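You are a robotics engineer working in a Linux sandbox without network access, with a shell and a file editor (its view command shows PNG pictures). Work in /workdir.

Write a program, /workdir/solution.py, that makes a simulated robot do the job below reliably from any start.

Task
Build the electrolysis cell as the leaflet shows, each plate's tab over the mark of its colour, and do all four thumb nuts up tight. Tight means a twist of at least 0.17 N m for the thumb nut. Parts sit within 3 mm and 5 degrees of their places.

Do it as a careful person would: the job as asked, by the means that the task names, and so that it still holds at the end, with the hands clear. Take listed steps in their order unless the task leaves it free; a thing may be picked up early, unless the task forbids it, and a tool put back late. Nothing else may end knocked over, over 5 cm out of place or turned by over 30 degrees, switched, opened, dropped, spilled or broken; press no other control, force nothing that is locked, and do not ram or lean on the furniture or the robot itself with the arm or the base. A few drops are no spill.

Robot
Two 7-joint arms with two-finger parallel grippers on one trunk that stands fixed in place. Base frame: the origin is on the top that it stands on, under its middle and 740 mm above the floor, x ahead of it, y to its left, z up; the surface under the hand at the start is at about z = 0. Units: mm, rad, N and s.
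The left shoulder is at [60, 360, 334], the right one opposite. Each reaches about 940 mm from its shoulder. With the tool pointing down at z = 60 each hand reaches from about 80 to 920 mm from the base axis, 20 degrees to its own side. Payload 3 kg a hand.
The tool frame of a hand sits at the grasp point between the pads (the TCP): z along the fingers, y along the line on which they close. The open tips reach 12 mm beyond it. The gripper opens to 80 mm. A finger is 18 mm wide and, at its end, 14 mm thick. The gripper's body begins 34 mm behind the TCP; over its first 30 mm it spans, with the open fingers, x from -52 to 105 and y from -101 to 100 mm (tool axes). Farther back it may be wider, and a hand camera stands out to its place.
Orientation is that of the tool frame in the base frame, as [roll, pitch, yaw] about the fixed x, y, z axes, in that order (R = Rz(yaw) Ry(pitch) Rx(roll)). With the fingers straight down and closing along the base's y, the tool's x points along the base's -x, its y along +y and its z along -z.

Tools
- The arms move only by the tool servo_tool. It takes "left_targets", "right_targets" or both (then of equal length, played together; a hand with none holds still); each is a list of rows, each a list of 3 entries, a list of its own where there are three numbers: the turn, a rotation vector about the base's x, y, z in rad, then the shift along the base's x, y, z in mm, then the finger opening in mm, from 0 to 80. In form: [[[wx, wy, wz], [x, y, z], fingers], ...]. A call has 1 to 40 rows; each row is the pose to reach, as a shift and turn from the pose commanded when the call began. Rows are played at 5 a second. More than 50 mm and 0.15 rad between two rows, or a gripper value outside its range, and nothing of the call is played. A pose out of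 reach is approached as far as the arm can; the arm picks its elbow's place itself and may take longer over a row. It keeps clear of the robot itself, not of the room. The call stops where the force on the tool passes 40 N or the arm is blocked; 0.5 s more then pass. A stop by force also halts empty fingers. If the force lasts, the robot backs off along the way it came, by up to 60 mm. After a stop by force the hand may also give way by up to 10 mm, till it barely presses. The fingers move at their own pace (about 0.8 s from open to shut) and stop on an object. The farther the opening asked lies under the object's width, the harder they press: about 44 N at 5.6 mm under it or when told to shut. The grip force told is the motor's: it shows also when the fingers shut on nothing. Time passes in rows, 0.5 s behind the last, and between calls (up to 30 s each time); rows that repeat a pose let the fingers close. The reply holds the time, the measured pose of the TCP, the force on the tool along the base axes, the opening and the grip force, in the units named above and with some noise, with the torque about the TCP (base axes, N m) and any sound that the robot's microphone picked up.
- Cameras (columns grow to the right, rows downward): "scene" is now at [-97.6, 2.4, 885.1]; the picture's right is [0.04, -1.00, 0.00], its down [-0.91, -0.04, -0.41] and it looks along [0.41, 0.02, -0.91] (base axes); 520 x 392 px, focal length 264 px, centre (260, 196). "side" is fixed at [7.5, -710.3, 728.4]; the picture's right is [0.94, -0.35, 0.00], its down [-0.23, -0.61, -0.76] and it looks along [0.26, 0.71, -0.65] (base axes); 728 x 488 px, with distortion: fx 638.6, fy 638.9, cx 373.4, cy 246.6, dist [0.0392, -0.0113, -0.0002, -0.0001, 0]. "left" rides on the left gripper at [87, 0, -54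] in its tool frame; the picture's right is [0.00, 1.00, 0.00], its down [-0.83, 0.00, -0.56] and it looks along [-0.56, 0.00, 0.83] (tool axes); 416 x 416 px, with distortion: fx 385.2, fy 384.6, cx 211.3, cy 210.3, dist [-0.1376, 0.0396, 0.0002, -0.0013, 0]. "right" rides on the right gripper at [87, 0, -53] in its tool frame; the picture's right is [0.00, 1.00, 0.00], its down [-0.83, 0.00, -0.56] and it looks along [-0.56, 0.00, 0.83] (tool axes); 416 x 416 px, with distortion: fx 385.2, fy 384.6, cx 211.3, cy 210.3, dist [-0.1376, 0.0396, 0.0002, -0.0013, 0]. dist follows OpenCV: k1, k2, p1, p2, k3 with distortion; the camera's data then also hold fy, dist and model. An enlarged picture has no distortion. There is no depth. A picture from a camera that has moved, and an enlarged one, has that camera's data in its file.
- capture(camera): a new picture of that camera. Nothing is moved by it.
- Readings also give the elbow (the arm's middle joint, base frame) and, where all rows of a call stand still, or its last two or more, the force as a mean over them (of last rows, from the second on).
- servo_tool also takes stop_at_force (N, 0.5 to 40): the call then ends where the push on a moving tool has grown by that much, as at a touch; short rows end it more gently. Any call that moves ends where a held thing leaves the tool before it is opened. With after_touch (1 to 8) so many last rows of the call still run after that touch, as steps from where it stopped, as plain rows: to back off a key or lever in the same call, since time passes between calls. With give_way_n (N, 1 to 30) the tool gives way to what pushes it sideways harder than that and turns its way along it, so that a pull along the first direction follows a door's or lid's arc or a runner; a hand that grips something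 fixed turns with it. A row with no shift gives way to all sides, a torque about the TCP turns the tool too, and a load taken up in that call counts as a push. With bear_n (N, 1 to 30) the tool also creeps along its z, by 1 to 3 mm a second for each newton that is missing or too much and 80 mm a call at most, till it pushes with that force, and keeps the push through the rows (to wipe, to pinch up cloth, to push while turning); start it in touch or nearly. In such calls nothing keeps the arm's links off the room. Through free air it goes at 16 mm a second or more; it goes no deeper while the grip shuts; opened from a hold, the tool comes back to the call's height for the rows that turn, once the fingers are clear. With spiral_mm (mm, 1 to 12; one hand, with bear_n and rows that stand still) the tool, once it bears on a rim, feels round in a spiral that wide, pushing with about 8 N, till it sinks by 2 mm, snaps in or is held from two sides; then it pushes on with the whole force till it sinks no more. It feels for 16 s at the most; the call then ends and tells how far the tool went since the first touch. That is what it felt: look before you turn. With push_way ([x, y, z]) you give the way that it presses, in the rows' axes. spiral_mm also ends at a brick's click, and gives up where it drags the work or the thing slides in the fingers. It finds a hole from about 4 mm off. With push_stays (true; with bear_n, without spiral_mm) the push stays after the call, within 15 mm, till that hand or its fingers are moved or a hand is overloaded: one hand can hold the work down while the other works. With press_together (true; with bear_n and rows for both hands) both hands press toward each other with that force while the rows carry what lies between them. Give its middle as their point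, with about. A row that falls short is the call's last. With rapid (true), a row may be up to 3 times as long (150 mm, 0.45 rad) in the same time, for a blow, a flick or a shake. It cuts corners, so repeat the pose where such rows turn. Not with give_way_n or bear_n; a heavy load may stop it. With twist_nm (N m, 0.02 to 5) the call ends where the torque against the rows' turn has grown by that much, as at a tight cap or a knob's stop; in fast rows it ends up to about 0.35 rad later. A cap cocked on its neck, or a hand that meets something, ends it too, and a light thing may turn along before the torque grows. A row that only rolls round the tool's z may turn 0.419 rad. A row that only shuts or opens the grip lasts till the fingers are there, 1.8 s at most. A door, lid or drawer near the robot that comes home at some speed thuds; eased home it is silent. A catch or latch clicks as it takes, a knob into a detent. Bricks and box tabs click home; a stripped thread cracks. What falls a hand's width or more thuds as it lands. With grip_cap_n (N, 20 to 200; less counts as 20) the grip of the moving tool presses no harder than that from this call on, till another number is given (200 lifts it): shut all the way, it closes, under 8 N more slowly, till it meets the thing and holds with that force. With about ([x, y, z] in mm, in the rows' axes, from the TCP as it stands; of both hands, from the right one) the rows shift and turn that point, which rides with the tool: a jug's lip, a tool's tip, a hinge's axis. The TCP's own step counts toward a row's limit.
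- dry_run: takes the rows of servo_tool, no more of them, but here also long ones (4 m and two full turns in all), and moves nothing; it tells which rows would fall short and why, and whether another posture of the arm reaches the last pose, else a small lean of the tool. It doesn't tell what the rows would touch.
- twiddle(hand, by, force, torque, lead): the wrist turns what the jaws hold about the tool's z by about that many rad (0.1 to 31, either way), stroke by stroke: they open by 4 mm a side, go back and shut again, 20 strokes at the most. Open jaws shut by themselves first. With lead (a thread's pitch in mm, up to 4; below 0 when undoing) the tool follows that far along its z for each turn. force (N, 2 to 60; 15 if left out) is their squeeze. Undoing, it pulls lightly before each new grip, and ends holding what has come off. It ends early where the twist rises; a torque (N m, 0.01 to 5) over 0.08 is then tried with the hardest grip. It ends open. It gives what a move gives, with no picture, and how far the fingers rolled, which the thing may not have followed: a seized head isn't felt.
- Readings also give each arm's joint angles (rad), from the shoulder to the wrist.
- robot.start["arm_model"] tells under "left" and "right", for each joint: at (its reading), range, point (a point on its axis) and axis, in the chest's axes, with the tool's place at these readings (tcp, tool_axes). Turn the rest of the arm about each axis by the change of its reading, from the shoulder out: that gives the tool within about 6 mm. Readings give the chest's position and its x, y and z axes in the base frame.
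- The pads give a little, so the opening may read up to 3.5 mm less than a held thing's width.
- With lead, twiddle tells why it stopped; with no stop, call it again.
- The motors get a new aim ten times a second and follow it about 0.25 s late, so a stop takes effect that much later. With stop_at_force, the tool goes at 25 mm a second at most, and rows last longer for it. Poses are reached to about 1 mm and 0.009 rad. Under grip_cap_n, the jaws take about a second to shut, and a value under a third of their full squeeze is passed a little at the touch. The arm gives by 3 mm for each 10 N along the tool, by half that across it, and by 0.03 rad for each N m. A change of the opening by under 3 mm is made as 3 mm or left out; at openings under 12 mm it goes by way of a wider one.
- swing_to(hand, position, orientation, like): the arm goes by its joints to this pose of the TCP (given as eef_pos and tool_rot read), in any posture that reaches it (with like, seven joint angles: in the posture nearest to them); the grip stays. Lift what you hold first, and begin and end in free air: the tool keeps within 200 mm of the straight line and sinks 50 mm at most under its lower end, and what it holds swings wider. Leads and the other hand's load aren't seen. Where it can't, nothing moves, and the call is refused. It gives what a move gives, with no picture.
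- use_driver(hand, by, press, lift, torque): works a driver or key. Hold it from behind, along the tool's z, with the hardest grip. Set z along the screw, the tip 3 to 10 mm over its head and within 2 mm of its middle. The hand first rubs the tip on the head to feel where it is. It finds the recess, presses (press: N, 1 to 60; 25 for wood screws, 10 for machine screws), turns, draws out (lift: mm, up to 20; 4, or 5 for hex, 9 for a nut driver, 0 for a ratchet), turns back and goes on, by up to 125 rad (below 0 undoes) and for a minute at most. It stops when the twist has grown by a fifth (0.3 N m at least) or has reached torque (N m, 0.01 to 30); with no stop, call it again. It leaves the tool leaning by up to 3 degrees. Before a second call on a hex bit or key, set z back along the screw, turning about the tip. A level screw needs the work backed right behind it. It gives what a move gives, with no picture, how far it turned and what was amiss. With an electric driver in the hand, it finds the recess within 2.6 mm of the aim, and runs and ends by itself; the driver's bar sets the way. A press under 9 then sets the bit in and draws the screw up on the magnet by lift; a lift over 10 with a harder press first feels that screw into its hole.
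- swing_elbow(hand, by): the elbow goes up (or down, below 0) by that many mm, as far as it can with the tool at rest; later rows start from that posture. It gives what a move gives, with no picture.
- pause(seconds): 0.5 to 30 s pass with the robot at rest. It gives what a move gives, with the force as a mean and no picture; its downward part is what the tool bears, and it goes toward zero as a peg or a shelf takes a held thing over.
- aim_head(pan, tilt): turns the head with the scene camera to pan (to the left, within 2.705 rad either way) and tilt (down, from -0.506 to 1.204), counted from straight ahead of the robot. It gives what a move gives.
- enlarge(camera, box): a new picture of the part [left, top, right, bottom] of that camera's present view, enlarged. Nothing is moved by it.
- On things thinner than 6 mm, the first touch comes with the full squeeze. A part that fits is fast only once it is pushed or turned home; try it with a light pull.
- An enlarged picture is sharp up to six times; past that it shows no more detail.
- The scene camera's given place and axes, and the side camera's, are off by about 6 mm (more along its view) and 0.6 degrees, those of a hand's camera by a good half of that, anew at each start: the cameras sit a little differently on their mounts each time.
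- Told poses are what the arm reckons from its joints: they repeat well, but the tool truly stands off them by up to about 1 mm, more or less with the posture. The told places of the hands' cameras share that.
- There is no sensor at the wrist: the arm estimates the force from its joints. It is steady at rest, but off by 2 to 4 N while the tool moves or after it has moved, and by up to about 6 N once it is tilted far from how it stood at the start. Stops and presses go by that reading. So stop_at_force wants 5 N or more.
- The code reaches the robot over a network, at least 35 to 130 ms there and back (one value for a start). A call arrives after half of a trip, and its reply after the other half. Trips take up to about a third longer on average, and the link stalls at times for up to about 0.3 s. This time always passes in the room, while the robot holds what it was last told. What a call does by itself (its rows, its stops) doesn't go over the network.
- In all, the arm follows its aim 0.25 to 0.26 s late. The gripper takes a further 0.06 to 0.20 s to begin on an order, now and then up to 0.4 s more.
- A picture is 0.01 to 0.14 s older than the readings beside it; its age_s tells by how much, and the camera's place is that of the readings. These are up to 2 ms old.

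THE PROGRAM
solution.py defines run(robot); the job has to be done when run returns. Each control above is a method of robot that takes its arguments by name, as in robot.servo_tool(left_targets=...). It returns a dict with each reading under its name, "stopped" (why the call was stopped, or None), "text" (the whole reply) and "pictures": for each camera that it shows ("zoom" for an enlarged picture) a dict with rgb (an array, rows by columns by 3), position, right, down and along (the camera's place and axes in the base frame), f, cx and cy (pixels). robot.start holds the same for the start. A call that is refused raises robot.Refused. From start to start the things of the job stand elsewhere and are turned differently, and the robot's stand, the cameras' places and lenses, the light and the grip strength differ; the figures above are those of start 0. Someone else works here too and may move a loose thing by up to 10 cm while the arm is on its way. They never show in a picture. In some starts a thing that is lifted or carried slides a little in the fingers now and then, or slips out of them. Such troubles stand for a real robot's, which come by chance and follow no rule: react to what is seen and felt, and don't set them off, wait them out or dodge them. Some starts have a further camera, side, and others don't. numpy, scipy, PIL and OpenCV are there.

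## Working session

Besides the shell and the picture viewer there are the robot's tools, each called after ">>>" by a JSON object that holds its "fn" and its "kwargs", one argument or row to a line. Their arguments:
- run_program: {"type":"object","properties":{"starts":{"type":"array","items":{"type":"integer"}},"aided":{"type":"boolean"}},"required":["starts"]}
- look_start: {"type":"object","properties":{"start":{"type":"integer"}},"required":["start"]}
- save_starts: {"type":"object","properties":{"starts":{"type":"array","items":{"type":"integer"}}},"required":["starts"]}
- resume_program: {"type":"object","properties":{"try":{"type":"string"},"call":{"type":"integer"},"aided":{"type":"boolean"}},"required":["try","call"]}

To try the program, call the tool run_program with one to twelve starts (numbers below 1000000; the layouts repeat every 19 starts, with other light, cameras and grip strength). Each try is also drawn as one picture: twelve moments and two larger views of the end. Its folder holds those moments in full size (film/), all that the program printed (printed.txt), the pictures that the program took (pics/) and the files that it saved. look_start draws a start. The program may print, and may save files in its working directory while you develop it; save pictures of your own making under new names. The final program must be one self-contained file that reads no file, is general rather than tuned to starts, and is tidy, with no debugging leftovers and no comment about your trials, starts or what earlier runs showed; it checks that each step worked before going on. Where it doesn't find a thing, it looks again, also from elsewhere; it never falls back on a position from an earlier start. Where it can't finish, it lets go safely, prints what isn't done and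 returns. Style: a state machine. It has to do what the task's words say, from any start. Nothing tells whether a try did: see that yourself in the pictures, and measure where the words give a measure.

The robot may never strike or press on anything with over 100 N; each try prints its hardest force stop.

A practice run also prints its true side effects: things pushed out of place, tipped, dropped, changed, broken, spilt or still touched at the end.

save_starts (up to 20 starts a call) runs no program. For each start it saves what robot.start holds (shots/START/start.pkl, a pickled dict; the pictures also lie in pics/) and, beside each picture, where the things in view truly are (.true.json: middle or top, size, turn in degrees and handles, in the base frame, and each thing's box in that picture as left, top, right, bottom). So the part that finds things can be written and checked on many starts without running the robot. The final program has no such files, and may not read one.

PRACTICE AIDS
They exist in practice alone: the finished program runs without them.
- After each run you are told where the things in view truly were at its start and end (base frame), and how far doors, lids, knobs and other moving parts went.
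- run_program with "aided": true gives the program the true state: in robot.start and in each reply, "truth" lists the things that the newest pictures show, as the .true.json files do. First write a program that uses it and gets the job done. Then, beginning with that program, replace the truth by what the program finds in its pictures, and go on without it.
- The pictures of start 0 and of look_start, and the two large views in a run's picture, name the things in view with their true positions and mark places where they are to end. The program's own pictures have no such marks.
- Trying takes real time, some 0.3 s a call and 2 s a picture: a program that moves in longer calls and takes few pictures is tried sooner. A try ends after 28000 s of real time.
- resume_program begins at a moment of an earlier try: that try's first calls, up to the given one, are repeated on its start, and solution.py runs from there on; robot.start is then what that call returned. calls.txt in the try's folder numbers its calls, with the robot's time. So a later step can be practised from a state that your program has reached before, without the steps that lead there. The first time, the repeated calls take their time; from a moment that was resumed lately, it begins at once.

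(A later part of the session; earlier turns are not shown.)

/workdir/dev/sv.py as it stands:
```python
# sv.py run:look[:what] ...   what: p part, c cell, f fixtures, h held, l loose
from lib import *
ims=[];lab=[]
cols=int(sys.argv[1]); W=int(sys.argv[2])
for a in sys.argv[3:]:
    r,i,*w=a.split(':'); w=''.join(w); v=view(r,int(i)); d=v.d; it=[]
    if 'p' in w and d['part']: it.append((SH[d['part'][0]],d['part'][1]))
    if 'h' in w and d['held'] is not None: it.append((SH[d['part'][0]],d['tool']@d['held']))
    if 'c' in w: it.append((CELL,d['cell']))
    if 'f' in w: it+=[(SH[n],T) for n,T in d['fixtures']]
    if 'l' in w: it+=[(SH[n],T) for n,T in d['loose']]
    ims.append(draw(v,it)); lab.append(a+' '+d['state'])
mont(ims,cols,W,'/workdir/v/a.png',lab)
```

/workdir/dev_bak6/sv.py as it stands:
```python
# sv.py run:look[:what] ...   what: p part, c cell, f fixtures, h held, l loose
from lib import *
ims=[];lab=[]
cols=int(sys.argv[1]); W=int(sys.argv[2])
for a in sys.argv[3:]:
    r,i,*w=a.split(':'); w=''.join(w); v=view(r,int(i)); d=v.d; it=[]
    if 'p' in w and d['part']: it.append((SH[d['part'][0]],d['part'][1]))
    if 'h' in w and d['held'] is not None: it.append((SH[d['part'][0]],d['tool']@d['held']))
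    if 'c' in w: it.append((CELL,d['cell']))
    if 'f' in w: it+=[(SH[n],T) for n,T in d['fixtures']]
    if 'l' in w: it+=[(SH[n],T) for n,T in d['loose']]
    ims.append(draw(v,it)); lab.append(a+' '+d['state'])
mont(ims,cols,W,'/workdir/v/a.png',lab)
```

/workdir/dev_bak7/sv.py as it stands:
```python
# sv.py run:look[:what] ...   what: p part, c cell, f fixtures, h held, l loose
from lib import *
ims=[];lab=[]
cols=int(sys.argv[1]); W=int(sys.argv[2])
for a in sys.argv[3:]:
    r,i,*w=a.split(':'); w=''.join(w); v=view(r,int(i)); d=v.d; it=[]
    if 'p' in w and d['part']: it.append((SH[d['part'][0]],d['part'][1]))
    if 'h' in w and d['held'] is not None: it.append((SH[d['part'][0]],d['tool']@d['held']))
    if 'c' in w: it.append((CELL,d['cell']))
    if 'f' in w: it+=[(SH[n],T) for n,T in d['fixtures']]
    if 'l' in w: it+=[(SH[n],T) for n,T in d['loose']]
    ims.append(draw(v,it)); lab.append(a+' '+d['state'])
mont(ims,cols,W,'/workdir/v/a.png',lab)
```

```bash
cd /workdir/dev; python3 sv.py 3 520 044_start95:34 044_start95:35 044_start95:36 044_start95:37 044_start95:49 044_start95:50; cat t_drag.py; cat m7_job.py
```

```text
from lib import *
import time
def test(run,i,T=None,missed=0):
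    d,room,W,part,step=world_at(run,i)
    if part is None: part=W.unknown(step.shape)[0]
    if T is not None: part.pose=T
    P=Planner(room,lambda h:PARKED)
    t=time.time(); g=P.picking(step,part.pose,W.boxes(part),W.cell_clutter()); t1=time.time()
    r=P.dragging(step,part.pose,W.boxes(part),W.cell_clutter())
    print(run,i,step.shape.name,part.pose[:3,3],'t%.0f'%math.degrees(tilt_of(part.pose)),'grip',g and (g.hand,round(g.cost,1),g.on_floor),'%.1fs'%(t1-t),'| drag',r and (r.hand,r.tool[:3,3],round(math.degrees(tilt_of(r.tool))),round(math.degrees(yaw_of(r.tool))),r.shift,round(r.cost,1)),'%.1fs'%(time.time()-t1))
    return room,W
if __name__=='__main__':
    T=tidied(NUT,flat(157.5,70,24,math.radians(5))@pose(turn=(0,math.pi/2,0)))
    room,W=test('035_start85',113,T)
    for x,y,z,lean,yaw in ((0,42,19.5,0,0),(5,50,19.5,0,0),(0,-45,24,1.57,1.57),(0,-50,24,1.57,0.8),(45,45,19.5,0,0),(62,0,19.5,0,0),(0,73,7.5,0,0),(90,0,7.5,0,0)):
        test('035_start85',113,tidied(NUT,room.cell@flat(x,y,z,yaw)@pose(turn=(0,lean,0))))
    for i in (39,42,45): test('035_start68',i)
    for i in (29,32,36): test('035_start80',i)


# ---------------------------------------------------------------- the job

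TOUCH, BUMP, PUSH = 5.0, 8.0, 12.0      # forces that end a move
NUT_WIDTH, NUT_OPENING = 24.0, 33.0
NUT_TRAVEL = 5.5        # from where a nut rests on its thread to its seat; a turn takes it 1 mm down
NUT_LOOSE = 0.2         # how far above its seat a nut is run down before any is tightened
LIGHT_GRIP, HARD_GRIP = 20, 200
LEVERED = 0.85          # how far a nut's knurls part the jaws as these slip on it
FEELING_TURN = 0.13     # the turn between two readings of the jaws
SLIP_TURN = 1.3         # the jaws slip on a tight nut within this turn
TURNS_AT_TIGHTENING = 36
STEEP = 0.32            # from this slope between the fingers on, a sheet on a floor tends to slip under them
TROUBLES_PER_STEP = 20


class State(Enum):
    CLEAR_VIEW = auto()
    FIND_CELL = auto()
    CALIBRATE = auto()
    INSPECT = auto()
    SURVEY = auto()
    SEARCH = auto()
    CHOOSE = auto()
    APPROACH = auto()
    DRAG = auto()
    GRIP = auto()
    CARRY = auto()
    SET_DOWN = auto()
    ALIGN = auto()
    INSERT = auto()
    THREAD = auto()
    REVISIT = auto()
    CHECK = auto()
    RUN_DOWN = auto()
    TIGHTEN = auto()
    RECOVER = auto()
    GIVE_UP = auto()
    ABANDON = auto()
    FINISH = auto()
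    DONE = auto()


class Job:
    """The state machine: each state is the method of its name, which returns the next state."""

    def __init__(self, robot):
        self.room = Room()
        self.arms = Arms(robot, self.room)
        self.eyes, self.world = Eyes(self.arms), World(self.room)
        self.planner = Planner(self.room, self.arms.joints)
        self.todo, self.skipped = assembly(), []
        self.uncalibrated, self.uninspected = list(HANDS), list(self.world.trays)
        self.pans = itertools.cycle((0.0, 0.25, -0.25))
        self.overview = None
        self.cell_lost = True
        self.troubles = 0
        self.part = None        # the part that is being worked on
        self.reach = None       # the plan that a hand is following
        self.held = None        # the part's pose in that hand, while it is held
        self.checks = 0         # how many more looks may show that the part lies on its seat
        self.nuts = []          # the nuts that are on, in the crosswise order of their rods
        self.tightenings = 0
        self.tight_nuts = 0     # how many nuts in a row were found tight

    @property
    def step(self):
        return self.todo[0]

    @property
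    def hand(self):
        return self.reach.hand

    def run(self):
        state = State.CLEAR_VIEW
        while state is not State.DONE:
            try:
                state = getattr(self, state.name.lower())()
            except (Trouble, ValueError, cv2.error) as trouble:     # the latter two: a view or a plan makes no sense
                print(f"{state.name}: {trouble}")
                state = State.DONE if state is State.ABANDON else self.after(trouble)
        undone = [f"{step.shape.name} not on" for step in self.skipped + self.todo]
        if self.tight_nuts < len(RODS):
            undone.append("thumb nuts not all tight")
        print("Not done: " + "; ".join(undone) if undone else "The cell is built and its four nuts are tight.")

    def after(self, trouble):
        """Takes note of a trouble; tells the state that deals with it."""
        self.troubles += 1
        self.cell_lost |= isinstance(trouble, CellLost)
        self.room.caution = min(12, self.room.caution + 3 * isinstance(trouble, HeldBack))
        return State.RECOVER if self.troubles < TROUBLES_PER_STEP + 4 else State.ABANDON

    def onward(self):
        """The state that takes the job up from where it stands."""
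        if self.troubles >= TROUBLES_PER_STEP:
            return State.GIVE_UP
        if self.cell_lost:
            return State.FIND_CELL
        if self.uncalibrated:
            return State.CALIBRATE
        if self.uninspected:
            return State.INSPECT
        if self.holding():
            return State.CARRY
        if self.checks:
            return State.REVISIT
        if self.todo:
            return State.CHOOSE
        if any(self.height_of(nut) > NUT_LOOSE + 0.1 for nut in self.nuts):
            return State.RUN_DOWN
        unfinished = self.tight_nuts < len(self.nuts) and self.tightenings < TURNS_AT_TIGHTENING
        return State.TIGHTEN if unfinished else State.FINISH

    # -- finding things

    def clear_view(self):
        """Draws both hands back and up from where they start."""
        for hand in HANDS:
            self.arms.slide(hand, moved(self.arms.tool(hand), (-100, 0, 120)))
        return self.onward()

    def find_cell(self):
        self.overview = self.eyes.overview(next(self.pans))
        self.world.find_cell(self.overview)
        self.cell_lost = False
        return self.onward()

    def calibrate(self):
        """Fits each hand camera's mount, and the head camera's, to the cell's base."""
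        hand, rough = self.uncalibrated[0], self.room.cell
        views = []
        for q in self.planner.circuit(hand, CALIBRATION_VIEWS):
            self.arms.engage(hand, q)
            views.append(self.eyes.look(hand))
        T, _ = locate(CELL, views, rough, 24, 0.12)
        for reach in (8, 3):
            T, score = fit(CELL, flat(*T[:2, 3], 0, yaw_of(T)), views, LEVEL, reach, calibrate=True)
        if score < 0.5:
            views[0].camera.mount = np.eye(4)
            raise CellLost(f"the {hand} camera does not show the cell where the head's camera did")
        self.room.cell = flat(*T[:2, 3], 0, yaw_of(T))
        shift = (self.room.cell - rough)[:3, 3]
        if np.linalg.norm(shift) < 25:
            self.overview.camera.mount = inverse(self.overview.told) @ moved(self.overview.pose, shift)
            self.world.leaflet.pose = self.room.leaflet = moved(self.room.leaflet, shift)
        self.uncalibrated.pop(0)
        if not self.uncalibrated:
            self.world.survey(self.overview)
        return self.onward()

    def survey(self):
        """Looks over the table from the head; should that not do, the hands will search all of it."""
        self.troubles += 2
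        self.world.survey(self.eyes.overview(next(self.pans)))
        if not any(part.shape is self.step.shape for part in self.world.known()):
            places = sorted(table_places(10, 170), key=lambda place: math.dist(place, self.room.cell[:3, 3]))
            self.world.unknown(self.step.shape)[0].leads = places
        return self.onward()

    def look_out(self, point, distance):
        """Brings a hand to where its camera shows the point, from another side than before."""
        self.reach = self.planner.lookout(point, distance)
        if self.reach:
            self.arms.engage(self.hand, self.reach.high)
        return self.reach is not None

    def inspect(self):
        """Looks at a whole tray with a hand's camera: from close by, its ridges are too much alike."""
        tray = self.uninspected.pop(0)
        if tray.pose is not None and self.look_out(tray.place, 3 * tray.shape.half[1]):
            self.world.refit_fixture(tray, self.eyes.look(self.hand))
        return self.onward()

    def search(self):
        """Looks with a hand's camera at the next place where the missing part may lie."""
        point = self.part.leads.pop(0)
        if self.look_out(point, 240):
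            self.world.hunt(self.part, self.eyes.look(self.hand), point)
        return self.onward()

    def sight_part(self):
        if not self.world.sight_around(self.part, self.eyes.look(self.hand)):
            self.world.forget(self.part)
            raise Trouble(f"the {self.part.shape.name} is not where it was")

    # -- taking a part

    def plan_taking(self, part, like=None):
        """A grip on the part or, if there is none that works, a way to drag it to where there is."""
        situation = (self.step, part.pose, self.world.boxes(part), self.world.cell_clutter(), like)
        grip = self.planner.picking(*situation)
        steep = grip is not None and grip.on_floor and STEEP < abs(grip.tool[:3, 1] @ part.pose[:3, 2]) < 0.9
        if grip and (part.missed_grips + 3 * steep < 2 or self.world.on_cell(part.pose)):
            return grip
        return self.planner.dragging(*situation) or grip

    def choose(self):
        """Picks the part for the next step; a part that has gone missing is searched for first."""
        self.part = next((part for part in self.world.unknown(self.step.shape) if part.leads), None)
        if self.part:
            return State.SEARCH
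        parts = [part for part in self.world.known() if part.shape is self.step.shape]
        if not parts:
            return State.SURVEY
        self.part = next((part for part in parts if self.seated(part.pose)), None)
        if self.part:
            self.checks = 1
            return State.REVISIT
        plans = [(self.plan_taking(part), part) for part in parts]
        self.reach, self.part = min(plans, key=lambda plan: plan[0].cost if plan[0] else math.inf)
        if self.reach is None:
            self.world.forget(self.part)
            raise Trouble(f"there is no way to take the {self.part.shape.name} as it seems to lie")
        return State.APPROACH

    def approach(self):
        """Looks from above and again from close by, until the plan holds."""
        for _ in range(5):
            self.arms.engage(self.hand, self.reach.high)
            self.sight_part()
            earlier, self.reach = self.reach, self.plan_taking(self.part, self.reach)
            if self.reach is None:
                return State.CHOOSE
            if not self.reach.alike(earlier):
                continue
            self.arms.fingers(self.hand, self.reach.opening)
            self.arms.move(self.hand, self.reach.back(LOW_LOOK), step=25, stop_at_force=PUSH)
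            self.sight_part()
            earlier, self.reach = self.reach, self.plan_taking(self.part, self.reach)
            if self.reach and self.reach.alike(earlier):
                return State.GRIP if self.reach.shift is None else State.DRAG
            self.arms.retreat(earlier, 5)
            if self.reach is None:
                return State.CHOOSE
        raise Trouble(f"no plan for taking the {self.part.shape.name} holds")

    def lower_fingers(self):
        """Brings the fingers to where the plan wants them; a floor or a top under them is felt for."""
        arms, hand, plan = self.arms, self.hand, self.reach
        if abs(arms.opening[hand] - plan.opening) > 2:
            arms.fingers(hand, plan.opening)
        arms.move(hand, plan.back(LOW_LOOK - 10))
        arms.move(hand, plan.back(16), step=10, stop_at_force=BUMP)
        arms.settle(hand, plan.back(16), 0.6)
        feeling = plan.on_floor or plan.shift is not None
        if feeling:
            arms.move(hand, plan.back(5), step=4, stop_at_force=TOUCH)
        if arms.slide(hand, plan.back(-3 if feeling else 0), step=1 if feeling else 4, stop_at_force=TOUCH):
            if (plan.tool - arms.tool(hand))[:3, 3] @ plan.way > (1.8 if plan.on_floor else 4):
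                raise Trouble(f"the fingers met something on their way to the {self.part.shape.name}")

    def drag(self):
        """Presses on a part with shut fingers and drags it."""
        arms, hand, part = self.arms, self.hand, self.part
        self.troubles += 1
        self.lower_fingers()
        start = arms.aim[hand]
        rows = arms.still(hand, 6) + arms.rows(hand, moved(start, self.reach.shift), step=3.5)
        arms.play(hand, rows, bear_n=BUMP, push_way=DOWNWARD.tolist())
        part.pose = moved(part.pose, (arms.tool(hand) - start)[:3, 3] * (1, 1, 0))
        part.missed_grips = min(part.missed_grips, 2) - 1
        arms.move(hand, moved(arms.tool(hand), (0, 0, LOW_LOOK)), step=12)
        arms.rise(hand)
        self.sight_part()
        return self.onward()

    def grip(self):
        arms, hand, part = self.arms, self.hand, self.part
        part.missed_grips += 1
        self.lower_fingers()
        arms.fingers(hand, 0, grip_cap_n=part.shape.squeeze)
        self.held = inverse(arms.tool(hand)) @ part.pose
        self.held[1, 3] = (inverse(self.reach.tool) @ part.pose)[1, 3]      # the jaws centre what they hold
        self.check_width()
        if self.fast_on_cell():
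            self.troubles += 1
            return self.leave_on_cell()
        aside = off_the_feet(corners_of(part.shape.bulk(part.pose)))
        arms.move(hand, moved(arms.aim[hand], aside - 15 * self.reach.way), step=5)
        arms.retreat(self.reach, LOW_LOOK - 15)
        self.check_width()
        part.missed_grips = 0
        return State.CARRY

    def holding(self):
        return self.held is not None and -7 < self.arms.width(self.hand) - self.reach.width < 5

    def check_width(self):
        if not self.holding():
            raise Trouble(f"the fingers do not hold the {self.part.shape.name}")

    def held_pose(self):
        return self.arms.tool(self.hand) @ self.held

    def let_go(self, T):
        self.part.pose, self.held, self.room.load = T, None, np.zeros((0, 3))
        self.arms.fingers(self.hand, self.reach.width + RELEASE)

    # -- putting it on

    def sight_held(self, view):
        """Measures the part's pose in the fingers; tells whether the view shows it there."""
        self.check_width()
        shape, tool = self.part.shape, self.arms.tool(self.hand)
        T, score = (nut_in_fingers(view, tool, self.held) if shape is NUT else
                    part_in_fingers(off_the_table(shape), view, tool, self.held))
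        between_pads = min(off_slab(carry(tool, (0, 0, 6)), b.pose, b.half) for b in shape.bulk(T)) < 8
        seen = between_pads and score >= (0.2 if shape is NUT else 0.25)
        if seen:
            self.held = inverse(tool) @ T
        self.room.load = corners_of(shape.bulk(self.held))
        return seen

    def plan_placing(self, like=None):
        return self.planner.placing(self.step, self.hand, self.held, self.reach.width, self.world.cell_clutter(), like)

    def carry(self):
        self.sight_held(self.eyes.look(self.hand))
        placing = self.plan_placing()
        if placing is None:
            return State.SET_DOWN
        self.reach = placing
        self.arms.engage(self.hand, placing.high)
        return State.ALIGN

    def lay_down(self):
        arms, hand = self.arms, self.hand
        arms.rise(hand)
        self.reach, lying = self.planner.setting_down(self.step, hand, self.held, self.reach.width,
                                                      self.world.boxes(self.part), self.world.cell_clutter())
        arms.engage(hand, self.reach.high)
        arms.move(hand, self.reach.back(LOW_LOOK), step=25, stop_at_force=PUSH)
        arms.slide(hand, self.reach.back(12), step=10, stop_at_force=BUMP)
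        arms.slide(hand, self.reach.back(-3), step=3, stop_at_force=TOUCH)
        self.let_go(lying)
        arms.retreat(self.reach, LOW_LOOK)

    def set_down(self):
        """Lays the part on a free spot, to take it anew."""
        self.troubles += 1
        self.lay_down()
        self.sight_part()
        return self.onward()

    def height_over_seat(self):
        return self.held_pose()[2, 3] - self.step.seats[0][2, 3]

    def over_guides(self, gap):
        """The tool's pose with the part that far above the tops of its pins or rods."""
        lowest = corners_of(self.part.shape.bulk(self.reach.tool @ self.held))[:, 2].min()
        return self.reach.back(self.step.guide_top + gap - lowest)

    def nearest_seat(self, T):
        return min(self.step.seats, key=lambda seat: apart(self.room.cell @ seat, T)[1])

    def over_seat(self, T, tolerance):
        return math.dist(T[:2, 3], (self.room.cell @ self.step.seats[0])[:2, 3]) < tolerance

    def align(self):
        """Sees the part and the cell in one picture, and brings the one over the other."""
        arms, hand = self.arms, self.hand
        for _ in range(6):
            view = self.eyes.look(hand)
            seen = self.sight_held(view)
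            self.world.sight_cell(view, self.part.shape.bulk(self.held_pose()))
            earlier, placing = self.reach, self.plan_placing(self.reach)
            if placing is None or not placing.alike(earlier):
                arms.retreat(earlier, 5)
                self.planner.failed.append(earlier)
                self.troubles += 1
                return self.onward()
            self.reach = placing
            hover = self.over_guides(7 if seen else 20)
            distance, angle = apart(arms.tool(hand), hover)
            if distance < 2.5 and angle < 0.03:
                return State.SET_DOWN if not seen else State.THREAD if self.part.shape is NUT else State.INSERT
            if distance > 30:
                arms.slide(hand, moved(hover, (0, 0, 25)), step=25)
            arms.move(hand, hover, step=10, stop_at_force=BUMP)
        raise Trouble(f"the {self.part.shape.name} does not line up with the cell")

    def fast_on_cell(self):
        """Whether the held part is on its pins or rods and withstands a light pull."""
        T = self.held_pose()
        if not self.over_seat(T, 8) or T[2, 3] > self.step.guide_top + self.part.shape.half[2] + 6:
            return False
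        stopped = self.arms.slide(self.hand, moved(self.arms.aim[self.hand], (0, 0, 8)), step=0.7, stop_at_force=PUSH - 1)
        return stopped is not None or self.held_pose()[2, 3] < T[2, 3] + 4

    def finish_step(self, T):
        """Counts the part as built in, at the pose T in the cell's frame."""
        self.world.loose.remove(self.part)
        self.world.built.append(Thing(self.todo.pop(0).shape, T))
        self.nuts = [thing for thing in self.world.built if thing.shape is NUT]
        self.part, self.checks, self.troubles = None, 0, 0
        self.planner.failed, self.room.caution = [], 0.0

    def leave_on_cell(self, turned=0.0):
        """Lets go of the part. A nut is only left once its thread holds it; other parts are looked at next."""
        seat = self.nearest_seat(self.held_pose())
        self.checks = 2
        self.let_go(self.room.cell @ seat)
        if self.part.shape is NUT:
            self.finish_step(moved(seat, (0, 0, NUT_TRAVEL - turned / math.tau)))
        self.arms.retreat(self.reach, HOVER)
        return State.CHECK if self.checks else self.onward()

    def insert(self):
        arms, hand, step = self.arms, self.hand, self.step
        arms.settle(hand, self.over_guides(3), 0.35)
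        to_the_seat = (self.reach.tool @ self.held)[2, 3] - step.seats[0][2, 3] < 1
        arms.slide(hand, self.reach.back(-1.5 if to_the_seat else 0), step=3, stop_at_force=PUSH)
        snagged = arms.tool(hand)[2, 3] > self.reach.tool[2, 3] + 3
        if snagged or self.height_over_seat() > step.highest + 1:
            arms.play(hand, arms.still(hand, 2), bear_n=PUSH, spiral_mm=4, push_way=DOWNWARD.tolist())
        if self.height_over_seat() > step.highest + 1:
            raise Trouble(f"the {step.shape.name} does not go on")
        return self.leave_on_cell()

    def stroke_length(self):
        return float(np.clip(self.room.roll_range(self.hand, self.arms.joints(self.hand))[1], 1.0, STROKE))

    def thread(self):
        """Lowers the nut on to its rod, gives it a first turn and tries whether the thread has taken it."""
        arms, hand = self.arms, self.hand
        arms.settle(hand, self.over_guides(2), 0.3)
        arms.slide(hand, self.reach.back(NUT_TRAVEL - 2), step=1.5, stop_at_force=TOUCH)
        if self.height_over_seat() > NUT_TRAVEL + 1.5:
            arms.play(hand, arms.still(hand, 2), bear_n=BUMP, spiral_mm=3, push_way=DOWNWARD.tolist())
        angle, axis = self.stroke_length(), (self.held_pose() - arms.tool(hand))[:3, 3]
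        arms.roll(hand, angle, step=0.14, bear_n=TOUCH, about=axis.tolist())
        if not self.fast_on_cell():
            raise Trouble("the thread has not taken the thumb nut")
        return self.leave_on_cell(angle)

    def revisit(self):
        if not self.look_out((self.room.cell @ self.step.seats[0])[:3, 3], 170):
            raise Trouble("no hand can look at the cell")
        return State.CHECK

    def seated(self, T):
        """Whether a part at T lies where the step wants it. That a nut is on its thread can only be felt."""
        seat = self.room.cell @ self.nearest_seat(T)
        return (self.step.shape is not NUT and self.over_seat(T, 3) and -5 < T[2, 3] - seat[2, 3] < 2.5
                and apart(seat, T)[1] < 0.087)

    def check(self):
        """Sees whether the part lies on its seat; if it is not there or hangs higher, it is taken anew."""
        view, part = self.eyes.look(self.hand), self.part
        seat = self.nearest_seat(part.pose)
        self.world.sight_cell(view, part.shape.bulk(part.pose))
        T = self.world.sight_on_guides(part.shape, seat, view)
        self.checks -= 1
        if T is not None and self.seated(T):
            self.finish_step(seat)
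        elif T is None and not self.checks:
            self.world.forget(part)
            raise Trouble(f"the {part.shape.name} is not on the cell")
        elif not self.checks:
            part.pose = T
            raise Trouble(f"the {part.shape.name} does not lie on its seat")
        return self.onward()

    # -- turning the nuts

    @staticmethod
    def height_of(nut):
        return nut.place[2] - NUT_SEAT

    def around(self, nut):
        """The tool's pose with the fingers around a nut that is on its rod."""
        return flat(*carry(self.room.cell, nut.place), yaw_of(self.reach.tool)) @ inverse(NUT_HELD)

    def reach_nut(self, nut):
        arms = self.arms
        self.reach = self.planner.turning(nut.place)
        if self.reach is None:
            raise Trouble("no hand can turn the thumb nut")
        arms.engage(self.hand, self.reach.high)
        if abs(arms.opening[self.hand] - NUT_OPENING) > 2:
            arms.fingers(self.hand, NUT_OPENING)
        arms.move(self.hand, self.reach.back(HOVER + 10), step=25)
        self.world.sight_cell(self.eyes.look(self.hand))
        arms.settle(self.hand, moved(self.around(nut), (0, 0, HOVER - 5)), 1.0)
        arms.move(self.hand, self.around(nut), step=5, stop_at_force=BUMP)

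    def stroke(self, nut, angle, squeeze, steps=1):
        """Turns the nut on by a stroke of the wrist; tells the angle turned and whether the nut stood fast.

        A nut that stands fast levers the jaws apart with its knurls, and the stroke ends there.
        """
        arms, hand = self.arms, self.hand
        arms.settle(hand, self.around(nut), 0.4)
        arms.fingers(hand, 0, grip_cap_n=squeeze)
        narrowest, turned, fast = arms.width(hand), 0.0, False
        if abs(narrowest - NUT_WIDTH) > 4:
            raise Trouble("the fingers do not find the thumb nut on its rod")
        for _ in range(steps):
            arms.roll(hand, angle / steps, sink=angle / steps / math.tau)
            narrowest, turned = min(narrowest, arms.width(hand)), turned + angle / steps
            fast = arms.width(hand) > narrowest + LEVERED
            if fast:
                break
        nut.pose[2, 3] = max(NUT_SEAT - 0.5, nut.pose[2, 3] - turned / math.tau)
        arms.fingers(hand, NUT_OPENING)
        arms.roll(hand, -turned)
        return turned, fast

    def run_down(self):
        """Turns the highest nut down until it is just short of its bar."""
        nut = max(self.nuts, key=self.height_of)
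        self.reach_nut(nut)
        longest = self.stroke_length()
        while self.height_of(nut) > NUT_LOOSE + 0.1:
            self.stroke(nut, min(longest, math.tau * (self.height_of(nut) - NUT_LOOSE)), LIGHT_GRIP)
        self.arms.retreat(self.reach, HOVER)
        return self.onward()

    def tighten(self):
        """Tightens the nuts crosswise and by degrees, going round until none yields to the hardest grip.

        That grip holds a twist of over 0.2 N m before it slips.
        """
        nut = self.nuts[self.tightenings % len(self.nuts)]
        self.reach_nut(nut)
        longest, turned, fast = self.stroke_length(), 0.0, False
        while turned < STROKE / 2 + 0.5 and not fast:
            angle, fast = self.stroke(nut, longest, HARD_GRIP, math.ceil(longest / FEELING_TURN))
            turned += angle
        self.tight_nuts = self.tight_nuts + 1 if fast and turned < SLIP_TURN else 0
        self.tightenings, self.troubles = self.tightenings + 1, 0
        self.arms.retreat(self.reach, HOVER)
        return self.onward()

    # -- when something goes wrong

    def recover(self):
        """Accounts for a part that has left the fingers or is fast on the cell, and lifts the hands clear."""
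        arms = self.arms
        if self.reach:
            self.planner.failed.append(self.reach)
        if self.holding():
            if self.fast_on_cell():
                return self.leave_on_cell()
        elif self.held is not None:
            self.let_go(self.held_pose())
            self.checks = int(self.over_seat(self.part.pose, 15))
            if not self.checks:
                self.world.forget(self.part)
        for hand in HANDS:
            if arms.squeezing(hand) and not self.holding():
                arms.fingers(hand, arms.width(hand) + RELEASE)
            arms.rise(hand)
        return self.onward()

    def put_down_here(self):
        """Lowers the held part until it touches something, and lets it go there."""
        tool = self.arms.tool(self.hand)
        self.arms.slide(self.hand, moved(tool, tool[2, 3] * DOWNWARD), step=10, stop_at_force=TOUCH)
        self.let_go(None)

    def give_up(self):
        """Puts down what is held and leaves the step undone, and with it those that build on it."""
        if self.holding():
            try:
                self.lay_down()
            except Trouble:
                self.put_down_here()
        if not self.todo or self.step.shape is not NUT:
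            return State.FINISH
        self.skipped.append(self.todo.pop(0))
        self.held, self.checks, self.troubles = None, 0, 0
        return State.RECOVER

    def abandon(self):
        """Ends the job where even giving up has failed."""
        if self.holding():
            self.put_down_here()
        for hand in HANDS:
            self.arms.rise(hand)
        return State.DONE

    def finish(self):
        self.arms.park()
        return State.DONE


def run(robot):
    Job(robot).run()
```

View /workdir/v/a.png

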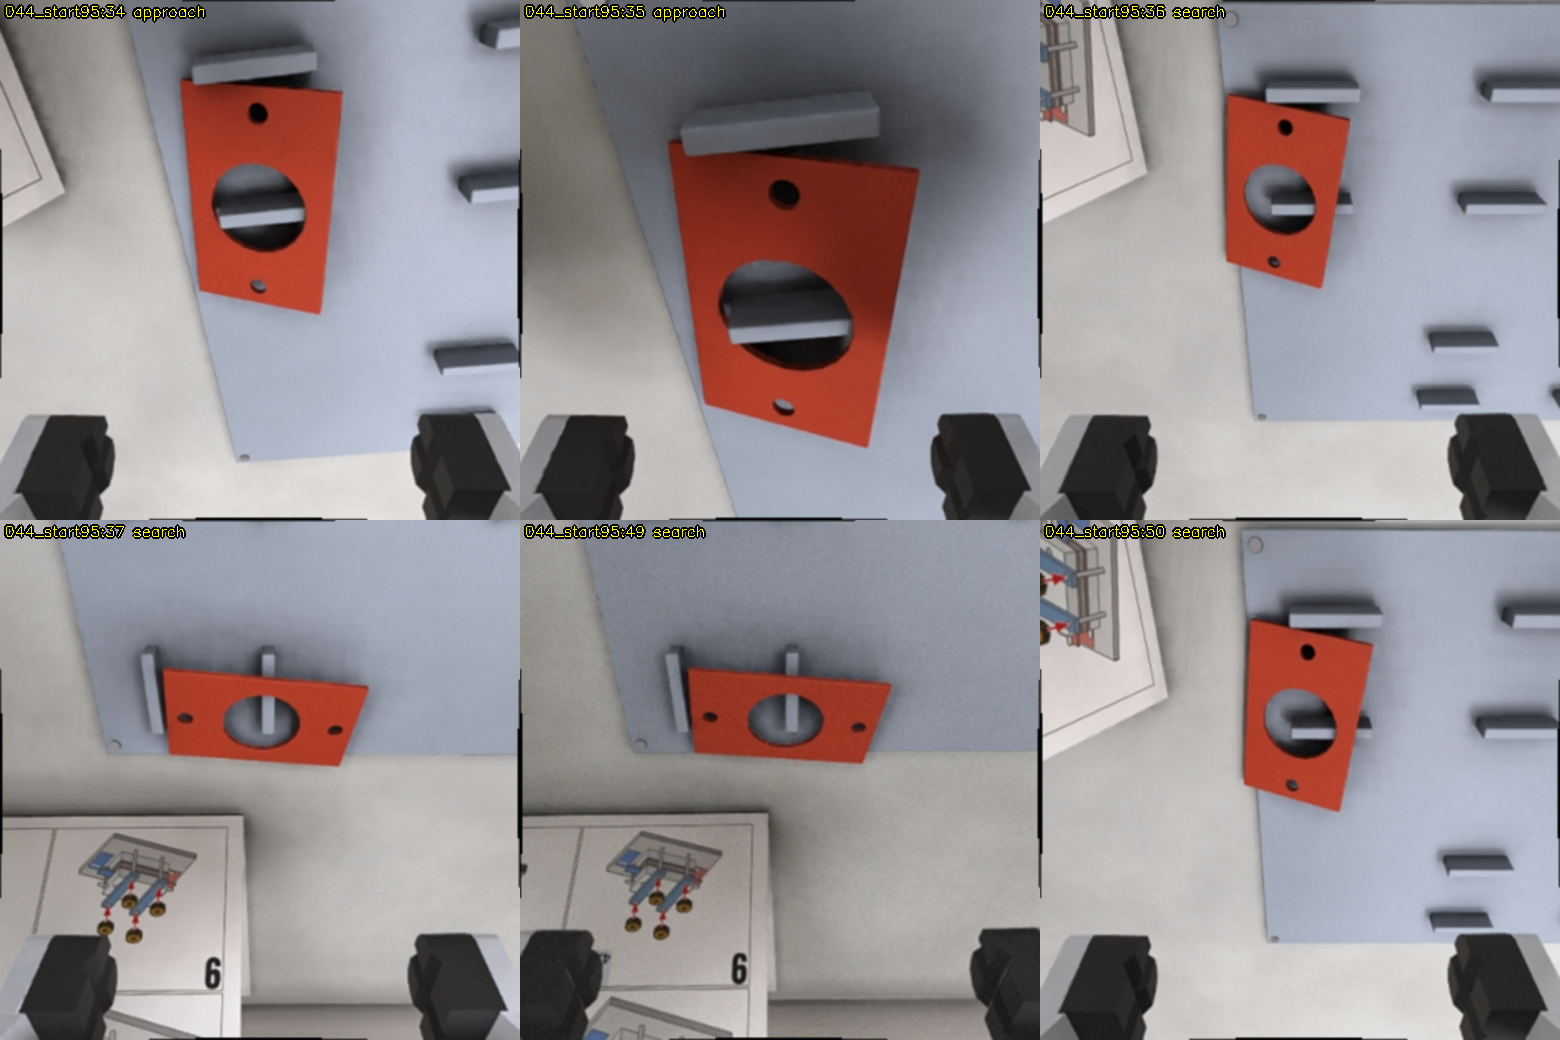

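```bash
cd /workdir/dev; cat m1_body.py; cat lib.py | head -80
```

```text
# ---------------------------------------------------------------- the arms
# The right arm is modelled; the left one is its mirror image.

LINKS = ((0, 333, 0), (0, 0, -1), (0, 316, 1), (82.5, 0, 1), (-82.5, 384, -1), (0, 0, 1), (88, 0, 1))
FOOT = np.array([60.0, -360.0, 1.0])
TOOL_LENGTH = 207.0
JOINT_SIGN = np.array([1, 1, 1, -1, 1, -1, 1.0])
JOINT_ZERO = np.array([0, 0, 0, 0, 0, math.pi, math.pi])
JOINT_LOW = np.array([-2.86, -1.725, -2.86, 0.11, -2.86, -0.57, -3.645])
JOINT_HIGH = np.array([2.86, 1.725, 2.86, 3.035, 2.86, 3.12, 2.075])
MIRROR = {"right": np.eye(4), "left": np.diag([1.0, -1, 1, 1])}
PARKED = np.array([0.3, -0.45, 0, 1.4, 0, 1.6, -0.8])

# Spheres that cover an arm: link, centre in the link's frame, radius.
SPHERES = np.array(
    [(0, 0, 0, 40, 78), (0, 0, 0, 75, 78), (0, 0, 0, 110, 78), (0, 0, 0, 145, 78), (0, -85, 0, 50, 70),
     (1, 0, 0, -130, 60), (1, 0, -35, -70, 60), (1, 0, -30, 0, 60), (1, 0, -70, 0, 60),
     (2, 0, 0, 30, 60), (2, 0, 0, 70, 60), (2, 0, -70, 35, 60), (2, 0, -120, 0, 60), (2, 0, -170, 0, 60),
     (3, 0, 0, -100, 58), (3, 40, 30, -40, 56), (3, 82, 60, 0, 55), (3, 82, 20, 0, 55),
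     (4, 0, 0, 20, 55), (4, 0, 0, 60, 55), (4, -45, 45, 30, 56), (4, -82, 100, 0, 58),
     (5, 0, 0, -230, 58), (5, 0, 35, -180, 50), (5, 0, 75, -130, 32), (5, 0, 82, -80, 34),
     (5, 0, 50, 0, 52), (5, 0, 70, 0, 50), (6, 0, 0, 0, 52), (6, 88, 32, 0, 48), (6, 88, -10, 0, 48),
     (7, 0, 0, -140, 47), (7, 0, -65, -122, 28), (7, 87, 0, -54, 22), (7, 55, 0, -75, 22), (7, -20, 0, -70, 32)]
    + [(7, 0, y, z, 33) for y in (-68, -34, 0, 34, 68) for z in (-66, -80)], float)
SPHERE_LINK = SPHERES[:, 0].astype(int)
RADII = SPHERES[:, 4]
UPPER, LOWER = SPHERE_LINK <= 2, SPHERE_LINK >= 5
MOVING = SPHERE_LINK >= 3
# The post that carries the head leans back from the origin.
POST = np.array([(-8, 0, 20, 48), (-5, 0, 60, 30), (-22, 0, 100, 30)]
                + [(-25 - 0.17 * z, 0, z, 30) for z in range(140, 900, 40)], float)
BODY_MARGIN = 31.0      # what the robot itself keeps free between its parts
FINGERTIPS = np.array([(x, y, 12.0) for x in (-48, 0, 48) for y in (-56, 0, 56)])
LONGEST_SWING = 1.5     # the most that a joint before the last one turns in one call
DRAWING_AWAY = 0.15     # the slope at which a way leaves a thing that its end is too close to


def link_step(i, angle):
    a, d, sin_twist = LINKS[i]
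    cos_twist = 1 - abs(sin_twist)
    c, s = np.cos(angle), np.sin(angle)
    zero = np.zeros_like(c)
    rows = [[c, -s, zero, zero + a],
            [s * cos_twist, c * cos_twist, zero - sin_twist, zero - d * sin_twist],
            [s * sin_twist, c * sin_twist, zero + cos_twist, zero + d * cos_twist],
            [zero, zero, zero, zero + 1]]
    return np.moveaxis(np.array(rows), -1, 0)


def link_frames(q):
    """The right arm's eight frames, the last one at the TCP, for each row of joint angles."""
    q = np.atleast_2d(q) * JOINT_SIGN + JOINT_ZERO
    frames = [np.tile(pose(FOOT), (len(q), 1, 1))]
    for i in range(7):
        frames.append(frames[-1] @ link_step(i, q[:, i]))
    frames[7][:, :3, 3] += TOOL_LENGTH * frames[7][:, :3, 2]
    return np.stack(frames, 1)


def tool_poses(hand, q):
    return MIRROR[hand] @ link_frames(q)[:, 7] @ MIRROR[hand]


def sphere_centres(hand, q):
    frames = link_frames(q)[:, SPHERE_LINK]
    centres = np.einsum("nkij,kj->nki", frames[..., :3, :3], SPHERES[:, 1:4]) + frames[..., :3, 3]
    return centres @ MIRROR[hand][:3, :3]


def postures(hand, T):
    """Joint angles that give the tool pose T, in closed form for a sweep of the last joint."""
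    T = MIRROR[hand] @ T @ MIRROR[hand]
    q7 = np.linspace(JOINT_LOW[6], JOINT_HIGH[6], 150) + JOINT_ZERO[6]
    R6 = T[:3, :3] @ link_step(6, q7)[:, :3, :3].transpose(0, 2, 1)
    to_shoulder = FOOT + (0, 0, 333) - (T[:3, 3] - TOOL_LENGTH * T[:3, 2] - 88 * R6[:, :, 0])
    upper, fore = math.hypot(82.5, 316), math.hypot(82.5, 384)
    cos_elbow = (upper ** 2 + fore ** 2 - (to_shoulder ** 2).sum(1)) / (2 * upper * fore)
    q4 = np.arccos(np.clip(cos_elbow, -1, 1)) - math.pi - math.atan2(82.5, 316) - math.atan2(82.5, 384)
    vx = 82.5 - 82.5 * np.cos(q4) - 316 * np.sin(q4)
    vy = 82.5 * np.sin(q4) - 316 * np.cos(q4) - 384
    v6 = np.einsum("nij,ni->nj", R6, to_shoulder)
    good = np.flatnonzero((abs(cos_elbow) < 0.995) & (abs(v6[:, 2]) < abs(vx)))
    q5 = np.arcsin(v6[good, 2] / vx[good])
    q5 = np.concatenate([q5, math.pi - q5])
    q4, q7, R6, vx, vy, v6 = (a[np.tile(good, 2)] for a in (q4, q7, R6, vx, vy, v6))
    q6 = np.arctan2(vy, vx * np.cos(q5)) - np.arctan2(v6[:, 1], v6[:, 0])
    R3 = R6 @ (link_step(3, q4) @ link_step(4, q5) @ link_step(5, q6))[:, :3, :3].transpose(0, 2, 1)
    q = np.concatenate([
        np.stack([np.arctan2(s * R3[:, 1, 2], s * R3[:, 0, 2]), s * np.arccos(np.clip(R3[:, 2, 2], -1, 1)),
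                  np.arctan2(s * R3[:, 2, 1], -s * R3[:, 2, 0]), q4, q5, q6, q7], 1) for s in (1, -1)])
    middle = (JOINT_LOW + JOINT_HIGH) / 2
    q = ((q - JOINT_ZERO) * JOINT_SIGN - middle + math.pi) % math.tau - math.pi + middle
    return q[((q > JOINT_LOW) & (q < JOINT_HIGH)).all(1) & (abs(q[:, 2]) < 2.0)]


def follow(hand, q, goal):
    """The postures along a straight move from q to the pose goal, or None if it falls short."""
    start = link_frames(q)[0, 7]
    goal = MIRROR[hand] @ goal @ MIRROR[hand]
    distance, angle = apart(start, goal)
    steps = max(1, math.ceil(distance / 25), math.ceil(angle / 0.15))
    path, q = [], np.array(q, float)
    for step in range(1, steps + 1):
        aim = between(start, goal, step / steps)
        for _ in range(12):
            frames = link_frames(q)[0]
            tool = frames[7]
            error = np.r_[aim[:3, 3] - tool[:3, 3], 300 * turn_of(aim[:3, :3] @ tool[:3, :3].T)]
            if np.linalg.norm(error) < 0.5:
                break
            axes = frames[1:, :3, 2] * JOINT_SIGN[:, None]
            J = np.c_[np.cross(axes, tool[:3, 3] - frames[1:, :3, 3]), 300 * axes].T
            for _ in range(2):
                change = J.T @ np.linalg.solve(J @ J.T + 25 * np.eye(6), error)
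                J = J * ~(((q >= JOINT_HIGH) & (change > 0)) | ((q <= JOINT_LOW) & (change < 0)))
            q = np.clip(q + change, JOINT_LOW, JOINT_HIGH)
        else:
            return None
        path.append(q)


def gaps(centres, radii, others, other_radii):
    """The least gap between two sets of spheres, for each posture."""
    squares = ((centres ** 2).sum(-1)[..., None] + (others ** 2).sum(-1)[..., None, :]
               - 2 * centres @ np.swapaxes(others, -1, -2))
    return (np.sqrt(np.maximum(squares, 0)) - radii[:, None] - other_radii).min((1, 2))


def off_slab(points, T, half):
    """How far points lie outside a box with the pose T and these half sizes."""
    d = abs((points - T[:3, 3]) @ T[:3, :3]) - half
    return np.linalg.norm(np.maximum(d, 0), axis=-1) + np.minimum(d.max(-1), 0)


LEAFLET_DEPTH, LEAFLET_WIDTH, LEAFLET_HEIGHT = 193.0, 420.0, 265.0
LEAFLET_LEAN = 153.0    # how far the board's top lies behind its foot
TABLE_MIDDLE = np.array([330.0, 0, 0])


class Room:
    """What the arms have to keep clear of: each other, the post, the table, the leaflet, the cell."""

    def __init__(self):
        self.leaflet = None
        self.cell = None
        self.load = np.zeros((0, 3))    # the corners of a carried part, in the tool's frame
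        self.caution = 0.0              # a further margin, after the robot has held a hand back

    def off_leaflet(self, points):
        """How far points lie from the leaflet's stand and from the wall behind it."""
        half = np.array([LEAFLET_DEPTH, LEAFLET_WIDTH, LEAFLET_HEIGHT]) / 2
        slope = self.leaflet[:3, :3] @ (-LEAFLET_HEIGHT, 0, LEAFLET_LEAN) / math.hypot(LEAFLET_HEIGHT, LEAFLET_LEAN)
        stand = off_slab(points, self.leaflet @ pose(half * (1, 0, 1)), half)
        stand = np.maximum(stand, (points - self.leaflet[:3, 3]) @ slope - 3)
        return np.minimum(stand, self.leaflet[0, 3] + LEAFLET_DEPTH + 25 - points[..., 0])

    def spares(self, hand, q, other=PARKED, travelling=False):
        """The room to spare, a row for each posture and a column for each danger; below 0 it is too close."""
        centres = sphere_centres(hand, q)
        moving, radii, margin = centres[:, MOVING], RADII[MOVING], BODY_MARGIN + self.caution
        spare = [gaps(centres[:, LOWER], RADII[LOWER], centres[:, UPPER], RADII[UPPER]) - margin,
                 gaps(moving, radii, sphere_centres(OTHER[hand], other)[0], RADII) - margin,
                 gaps(moving, radii, POST[:, :3], POST[:, 3]) - margin]
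        arm = SPHERE_LINK[MOVING] < 7
        spare.append((moving[:, arm, 2] - radii[arm]).min(1) - 50)
        if travelling:
            tools = tool_poses(hand, q)
            tips = np.r_[FINGERTIPS, self.load] @ tools[:, :3, :3].transpose(0, 2, 1) + tools[:, None, :3, 3]
            moving, radii = np.concatenate([moving, tips], 1), np.r_[radii, np.zeros(tips.shape[1])]
            spare.append((moving[..., 2] - radii).min(1) - 55)
            if self.cell is not None:
                spare.append(off_slab(moving, self.cell @ pose((0, 0, 45)), np.array([75, 55, 45])) - radii - 12)
        if self.leaflet is not None:
            spare.append(self.off_leaflet(moving) - radii - (25 if travelling else 6))
        return np.column_stack(spare)

    def clearance(self, hand, q, other=PARKED, travelling=False):
        return self.spares(hand, q, other, travelling).min(1)

    def way_clear(self, hand, q, other, slope=DRAWING_AWAY):
        """Whether a way through these postures is clear, or draws away from what its ends are too close to."""
        spare = self.spares(hand, q, other, travelling=True)
        steps = np.linalg.norm(np.diff(tool_poses(hand, q)[:, :3, 3], axis=0), axis=1)
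        gain = slope * np.r_[0, steps.cumsum()][:, None]
        return (spare > np.minimum(0, np.minimum(spare[0] + gain, spare[-1] + gain[-1] - gain)) - 1.5).all()

    def posture(self, hand, T, near=None, travelling=False):
        """The best clear posture for the tool pose T and its cost, or (None, inf)."""
        q = postures(hand, T)
        q = q[abs(q[:, 4]) < 1.9]
        if len(q) == 0:
            return None, math.inf
        spare = self.clearance(hand, q, travelling=travelling)
        slack = np.minimum(q - JOINT_LOW, JOINT_HIGH - q)
        cost = (np.maximum(0, 1 - slack / (0.3, 0.3, 0.3, 0.12, 0.3, 0.3, 0.45)) ** 2).sum(1) * 2
        cost += 2.5 * np.maximum(0, 1 - spare / 25) + 0.25 * q[:, 2] ** 2 + 0.4 * q[:, 4] ** 2
        if near is not None:
            cost += 0.12 * abs(q - near).sum(1)
        cost[spare < 0] = math.inf
        best = cost.argmin()
        return (q[best], cost[best]) if cost[best] < math.inf else (None, math.inf)

    def glide(self, hand, q, goal):
        """The posture after a straight move from q to the goal, or None if that is not clear."""
        path = follow(hand, q, goal)
        if path is None:
            return None
        spare = self.spares(hand, np.r_[[q], path])
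        return path[-1] if (spare > np.minimum(0, spare[0]) - 3).all() else None

    def above(self, hand, q, height):
        """The posture higher up from which the tool can glide to where it is at q, or None."""
        tool = tool_poses(hand, q)[0]
        inward = (TABLE_MIDDLE - tool[:3, 3]) * (1, 1, 0)
        inward /= np.linalg.norm(inward) + 1e-6
        for up, aside in ((1, 0), (1, 0.5), (0.6, 0), (0.6, 0.6), (0.3, 0.3)):
            high = self.glide(hand, q, moved(tool, height * (aside * inward + (0, 0, up))))
            if high is not None:
                return high
        return None

    def roll_range(self, hand, q):
        """How far the tool can roll back and forth about its z by the last joint alone."""
        reaches = []
        for way in (-1, 1):
            angles = np.arange(1, 30) * 0.2
            sweep = q + np.outer(angles * way * MIRROR[hand][1, 1], np.eye(7)[6])
            clear = (self.clearance(hand, sweep) > 0) & (sweep[:, 6] > JOINT_LOW[6] + 0.4) & (sweep[:, 6] < JOINT_HIGH[6] - 0.4)
            reaches.append(0.2 * np.argmin(clear))
        return reaches

    def leg_clear(self, hand, a, b, other, slope):
        """Whether the joints can go straight from a to b."""
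        q = np.linspace(a, b, 5 + int(abs(b - a).max() / 0.04))
        tools = tool_poses(hand, q)[:, :3, 3]
        chord = np.linspace(tools[0], tools[-1], 30)
        if np.linalg.norm(tools[:, None] - chord, axis=2).min(1).max() > 160:
            return False
        if tools[:, 2].min() < min(tools[0, 2], tools[-1, 2]) - 35:
            return False
        return self.way_clear(hand, q, other, slope)

    def waypoints(self, hand, ends, scattered):
        """Postures that a way between the ends may lead through: next to them, over the table, or at random."""
        stops, chance = [], np.random.default_rng(0)
        for end in ends:
            tool = tool_poses(hand, end)[0]
            for shift in [(0, 0, 90)] + [carry(flat(0, 0, 60, n * math.tau / 8), (90, 0, 0)) for n in range(8)]:
                path = follow(hand, end, moved(tool, shift))
                if path is not None:
                    stops.append(path[-1])
            stops += [np.array([q1, -0.15, 0, 2.2, 0, 1.1, end[6]]) for q1 in (-1.2, -0.5, 0.1, 0.6, 1.0)]
            for spread in (0.2, 0.5) * scattered:
                near = np.clip(chance.normal(end, spread, (40, 7)), JOINT_LOW + 0.1, JOINT_HIGH - 0.1)
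                stops += list(near[np.argsort(-self.clearance(hand, near, travelling=True))[:15]])
        return np.array(stops)

    def route(self, hand, start, goal, other, barred=()):
        """The postures to swing through from start to goal: the shortest chain of clear legs."""
        def usable_leg(a, b, slope):
            refused = any(abs(a - first).max() < 0.1 and abs(b - last).max() < 0.1 for first, last in barred)
            return not refused and self.leg_clear(hand, a, b, other, slope)

        if usable_leg(start, goal, DRAWING_AWAY):
            return [goal]
        for scattered, slope in ((False, DRAWING_AWAY), (True, DRAWING_AWAY), (True, 0)):
            stops = self.waypoints(hand, (start, goal), scattered)
            stops = np.r_[[start, goal], stops[self.clearance(hand, stops, other, travelling=True) > 5]]
            length = abs(stops[:, None] - stops).max(2) + 0.2 * abs(stops[:, None] - stops).sum(2) + 0.8
            frontier, seen = [(0.0, 0.0, [0])], set()
            while frontier:
                _, so_far, chain = heapq.heappop(frontier)
                last = chain[-1]
                if last in seen or (len(chain) > 1 and not usable_leg(stops[chain[-2]], stops[last], slope)):
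                    continue
                if last == 1:
                    return list(stops[chain[1:]])
                seen.add(last)
                for n in set(range(len(stops))) - seen:
                    further = so_far + length[last, n]
                    heapq.heappush(frontier, (further + length[n, 1] * (n != 1), further, chain + [n]))
        raise Trouble(f"the {hand} arm has no clear way")
import sys,glob,pickle; sys.path.insert(0,'/workdir/dev')
from load import *
from mont import mont
for _f in ('m0_head','m1_body','m2_arms','m3_shapes','m4_sight','m5_plan','m6_world','m7_job'):
    exec(compile(open(f'/workdir/dev/{_f}.py').read(),_f,'exec'))
np.set_printoptions(precision=2,suppress=True,linewidth=200)
NAMES={'cell gasket':GASKET,'anode plate':ANODE,'cathode plate':CATHODE,'membrane frame':MEMBRANE,'top cell block':BLOCK,'clamp bar':BAR,'thumb nut':NUT,'cell base':CELL}
SH={s.name:s for s in (GASKET,ANODE,CATHODE,MEMBRANE,BLOCK,BAR,NUT,CELL,SHEET_TRAY,BAR_TRAY,LEAFLET)}
def tpose(t):
    T=flat(*t['centre'],math.radians(t['yaw'])); n=t['name']
    if 'anode' in n: T=T@flat(12,0,0,math.pi)
    if 'cathode' in n: T=T@flat(-12,0,0,0)
    if 'bar' in n: T=T@flat(0,0,0,math.pi/2)
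    if 'base' in n: T[2,3]=0
    if n=='leaflet': T=T@flat(0,-96.5,-133,math.pi/2)
    return T
def fingers_at(tool,w): return [box((-12,12),(s*(w/2-2),s*(w/2+32)),(-34,14)).at(tool) for s in(-1,1)]
def draw(v,items,k=2,blocks=()):
    im=cv2.resize(np.uint8(np.clip(v.rgb[:,:,::-1],0,255)),None,fx=k,fy=k,interpolation=cv2.INTER_CUBIC)
    for sh,T in items:
        if T is None: continue
        p,n,o,w,q=match(sh,T,v,2.0,blocks)
        for u,g in zip(v.project(carry(T,p)),q/(1+o**4)):
            cv2.circle(im,tuple(int(x) for x in np.round(((u+.5)*k-.5)*8)),9,(0,255,0) if g>.4 else (255,0,255),-1,cv2.LINE_AA,3)
    return im
_C={}
def views(run):
    if run not in _C: _C.clear(); _C[run]=pickle.load(open(glob.glob(f'/workdir/runs/*{run}/views.pkl')[0],'rb'))
    return _C[run]
def view(run,i):
    d=views(run)[i]; v=View.__new__(View); v.camera=Camera(); v.camera.mount=d['mount']
    v.rgb=np.float32(d['rgb']); v.told,v.focal,v.centre,v.grain,v.layers=d['told'],d['focal'],d['centre'],d['grain'],{}
    v.known=np.unpackbits(d['known'])[:v.rgb.shape[0]*v.rgb.shape[1]].reshape(v.rgb.shape[:2])>0
    v.blocks=fingers_at(d['tool'],d['width']); v.d=d
    return v
def world_at(run,i):
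    d=views(run)[i]; room=Room(); room.cell=d['cell']; W=World(room)
    for t,(n,T) in zip(W.trays+[W.leaflet],d['fixtures']): t.pose=T
    room.leaflet=W.leaflet.pose
    W.loose=[Thing(SH[n],T) for n,T in d['loose']]; W.built=[Thing(SH[n],T) for n,T in d['built']]
    part=None
    if d['part'] and d['part'][1] is not None: part=min([t for t in W.known() if t.shape.name==d['part'][0]],key=lambda t:apart(t.pose,d['part'][1])[0])
    return d,room,W,part,assembly()[min(11,len(W.built))]
```

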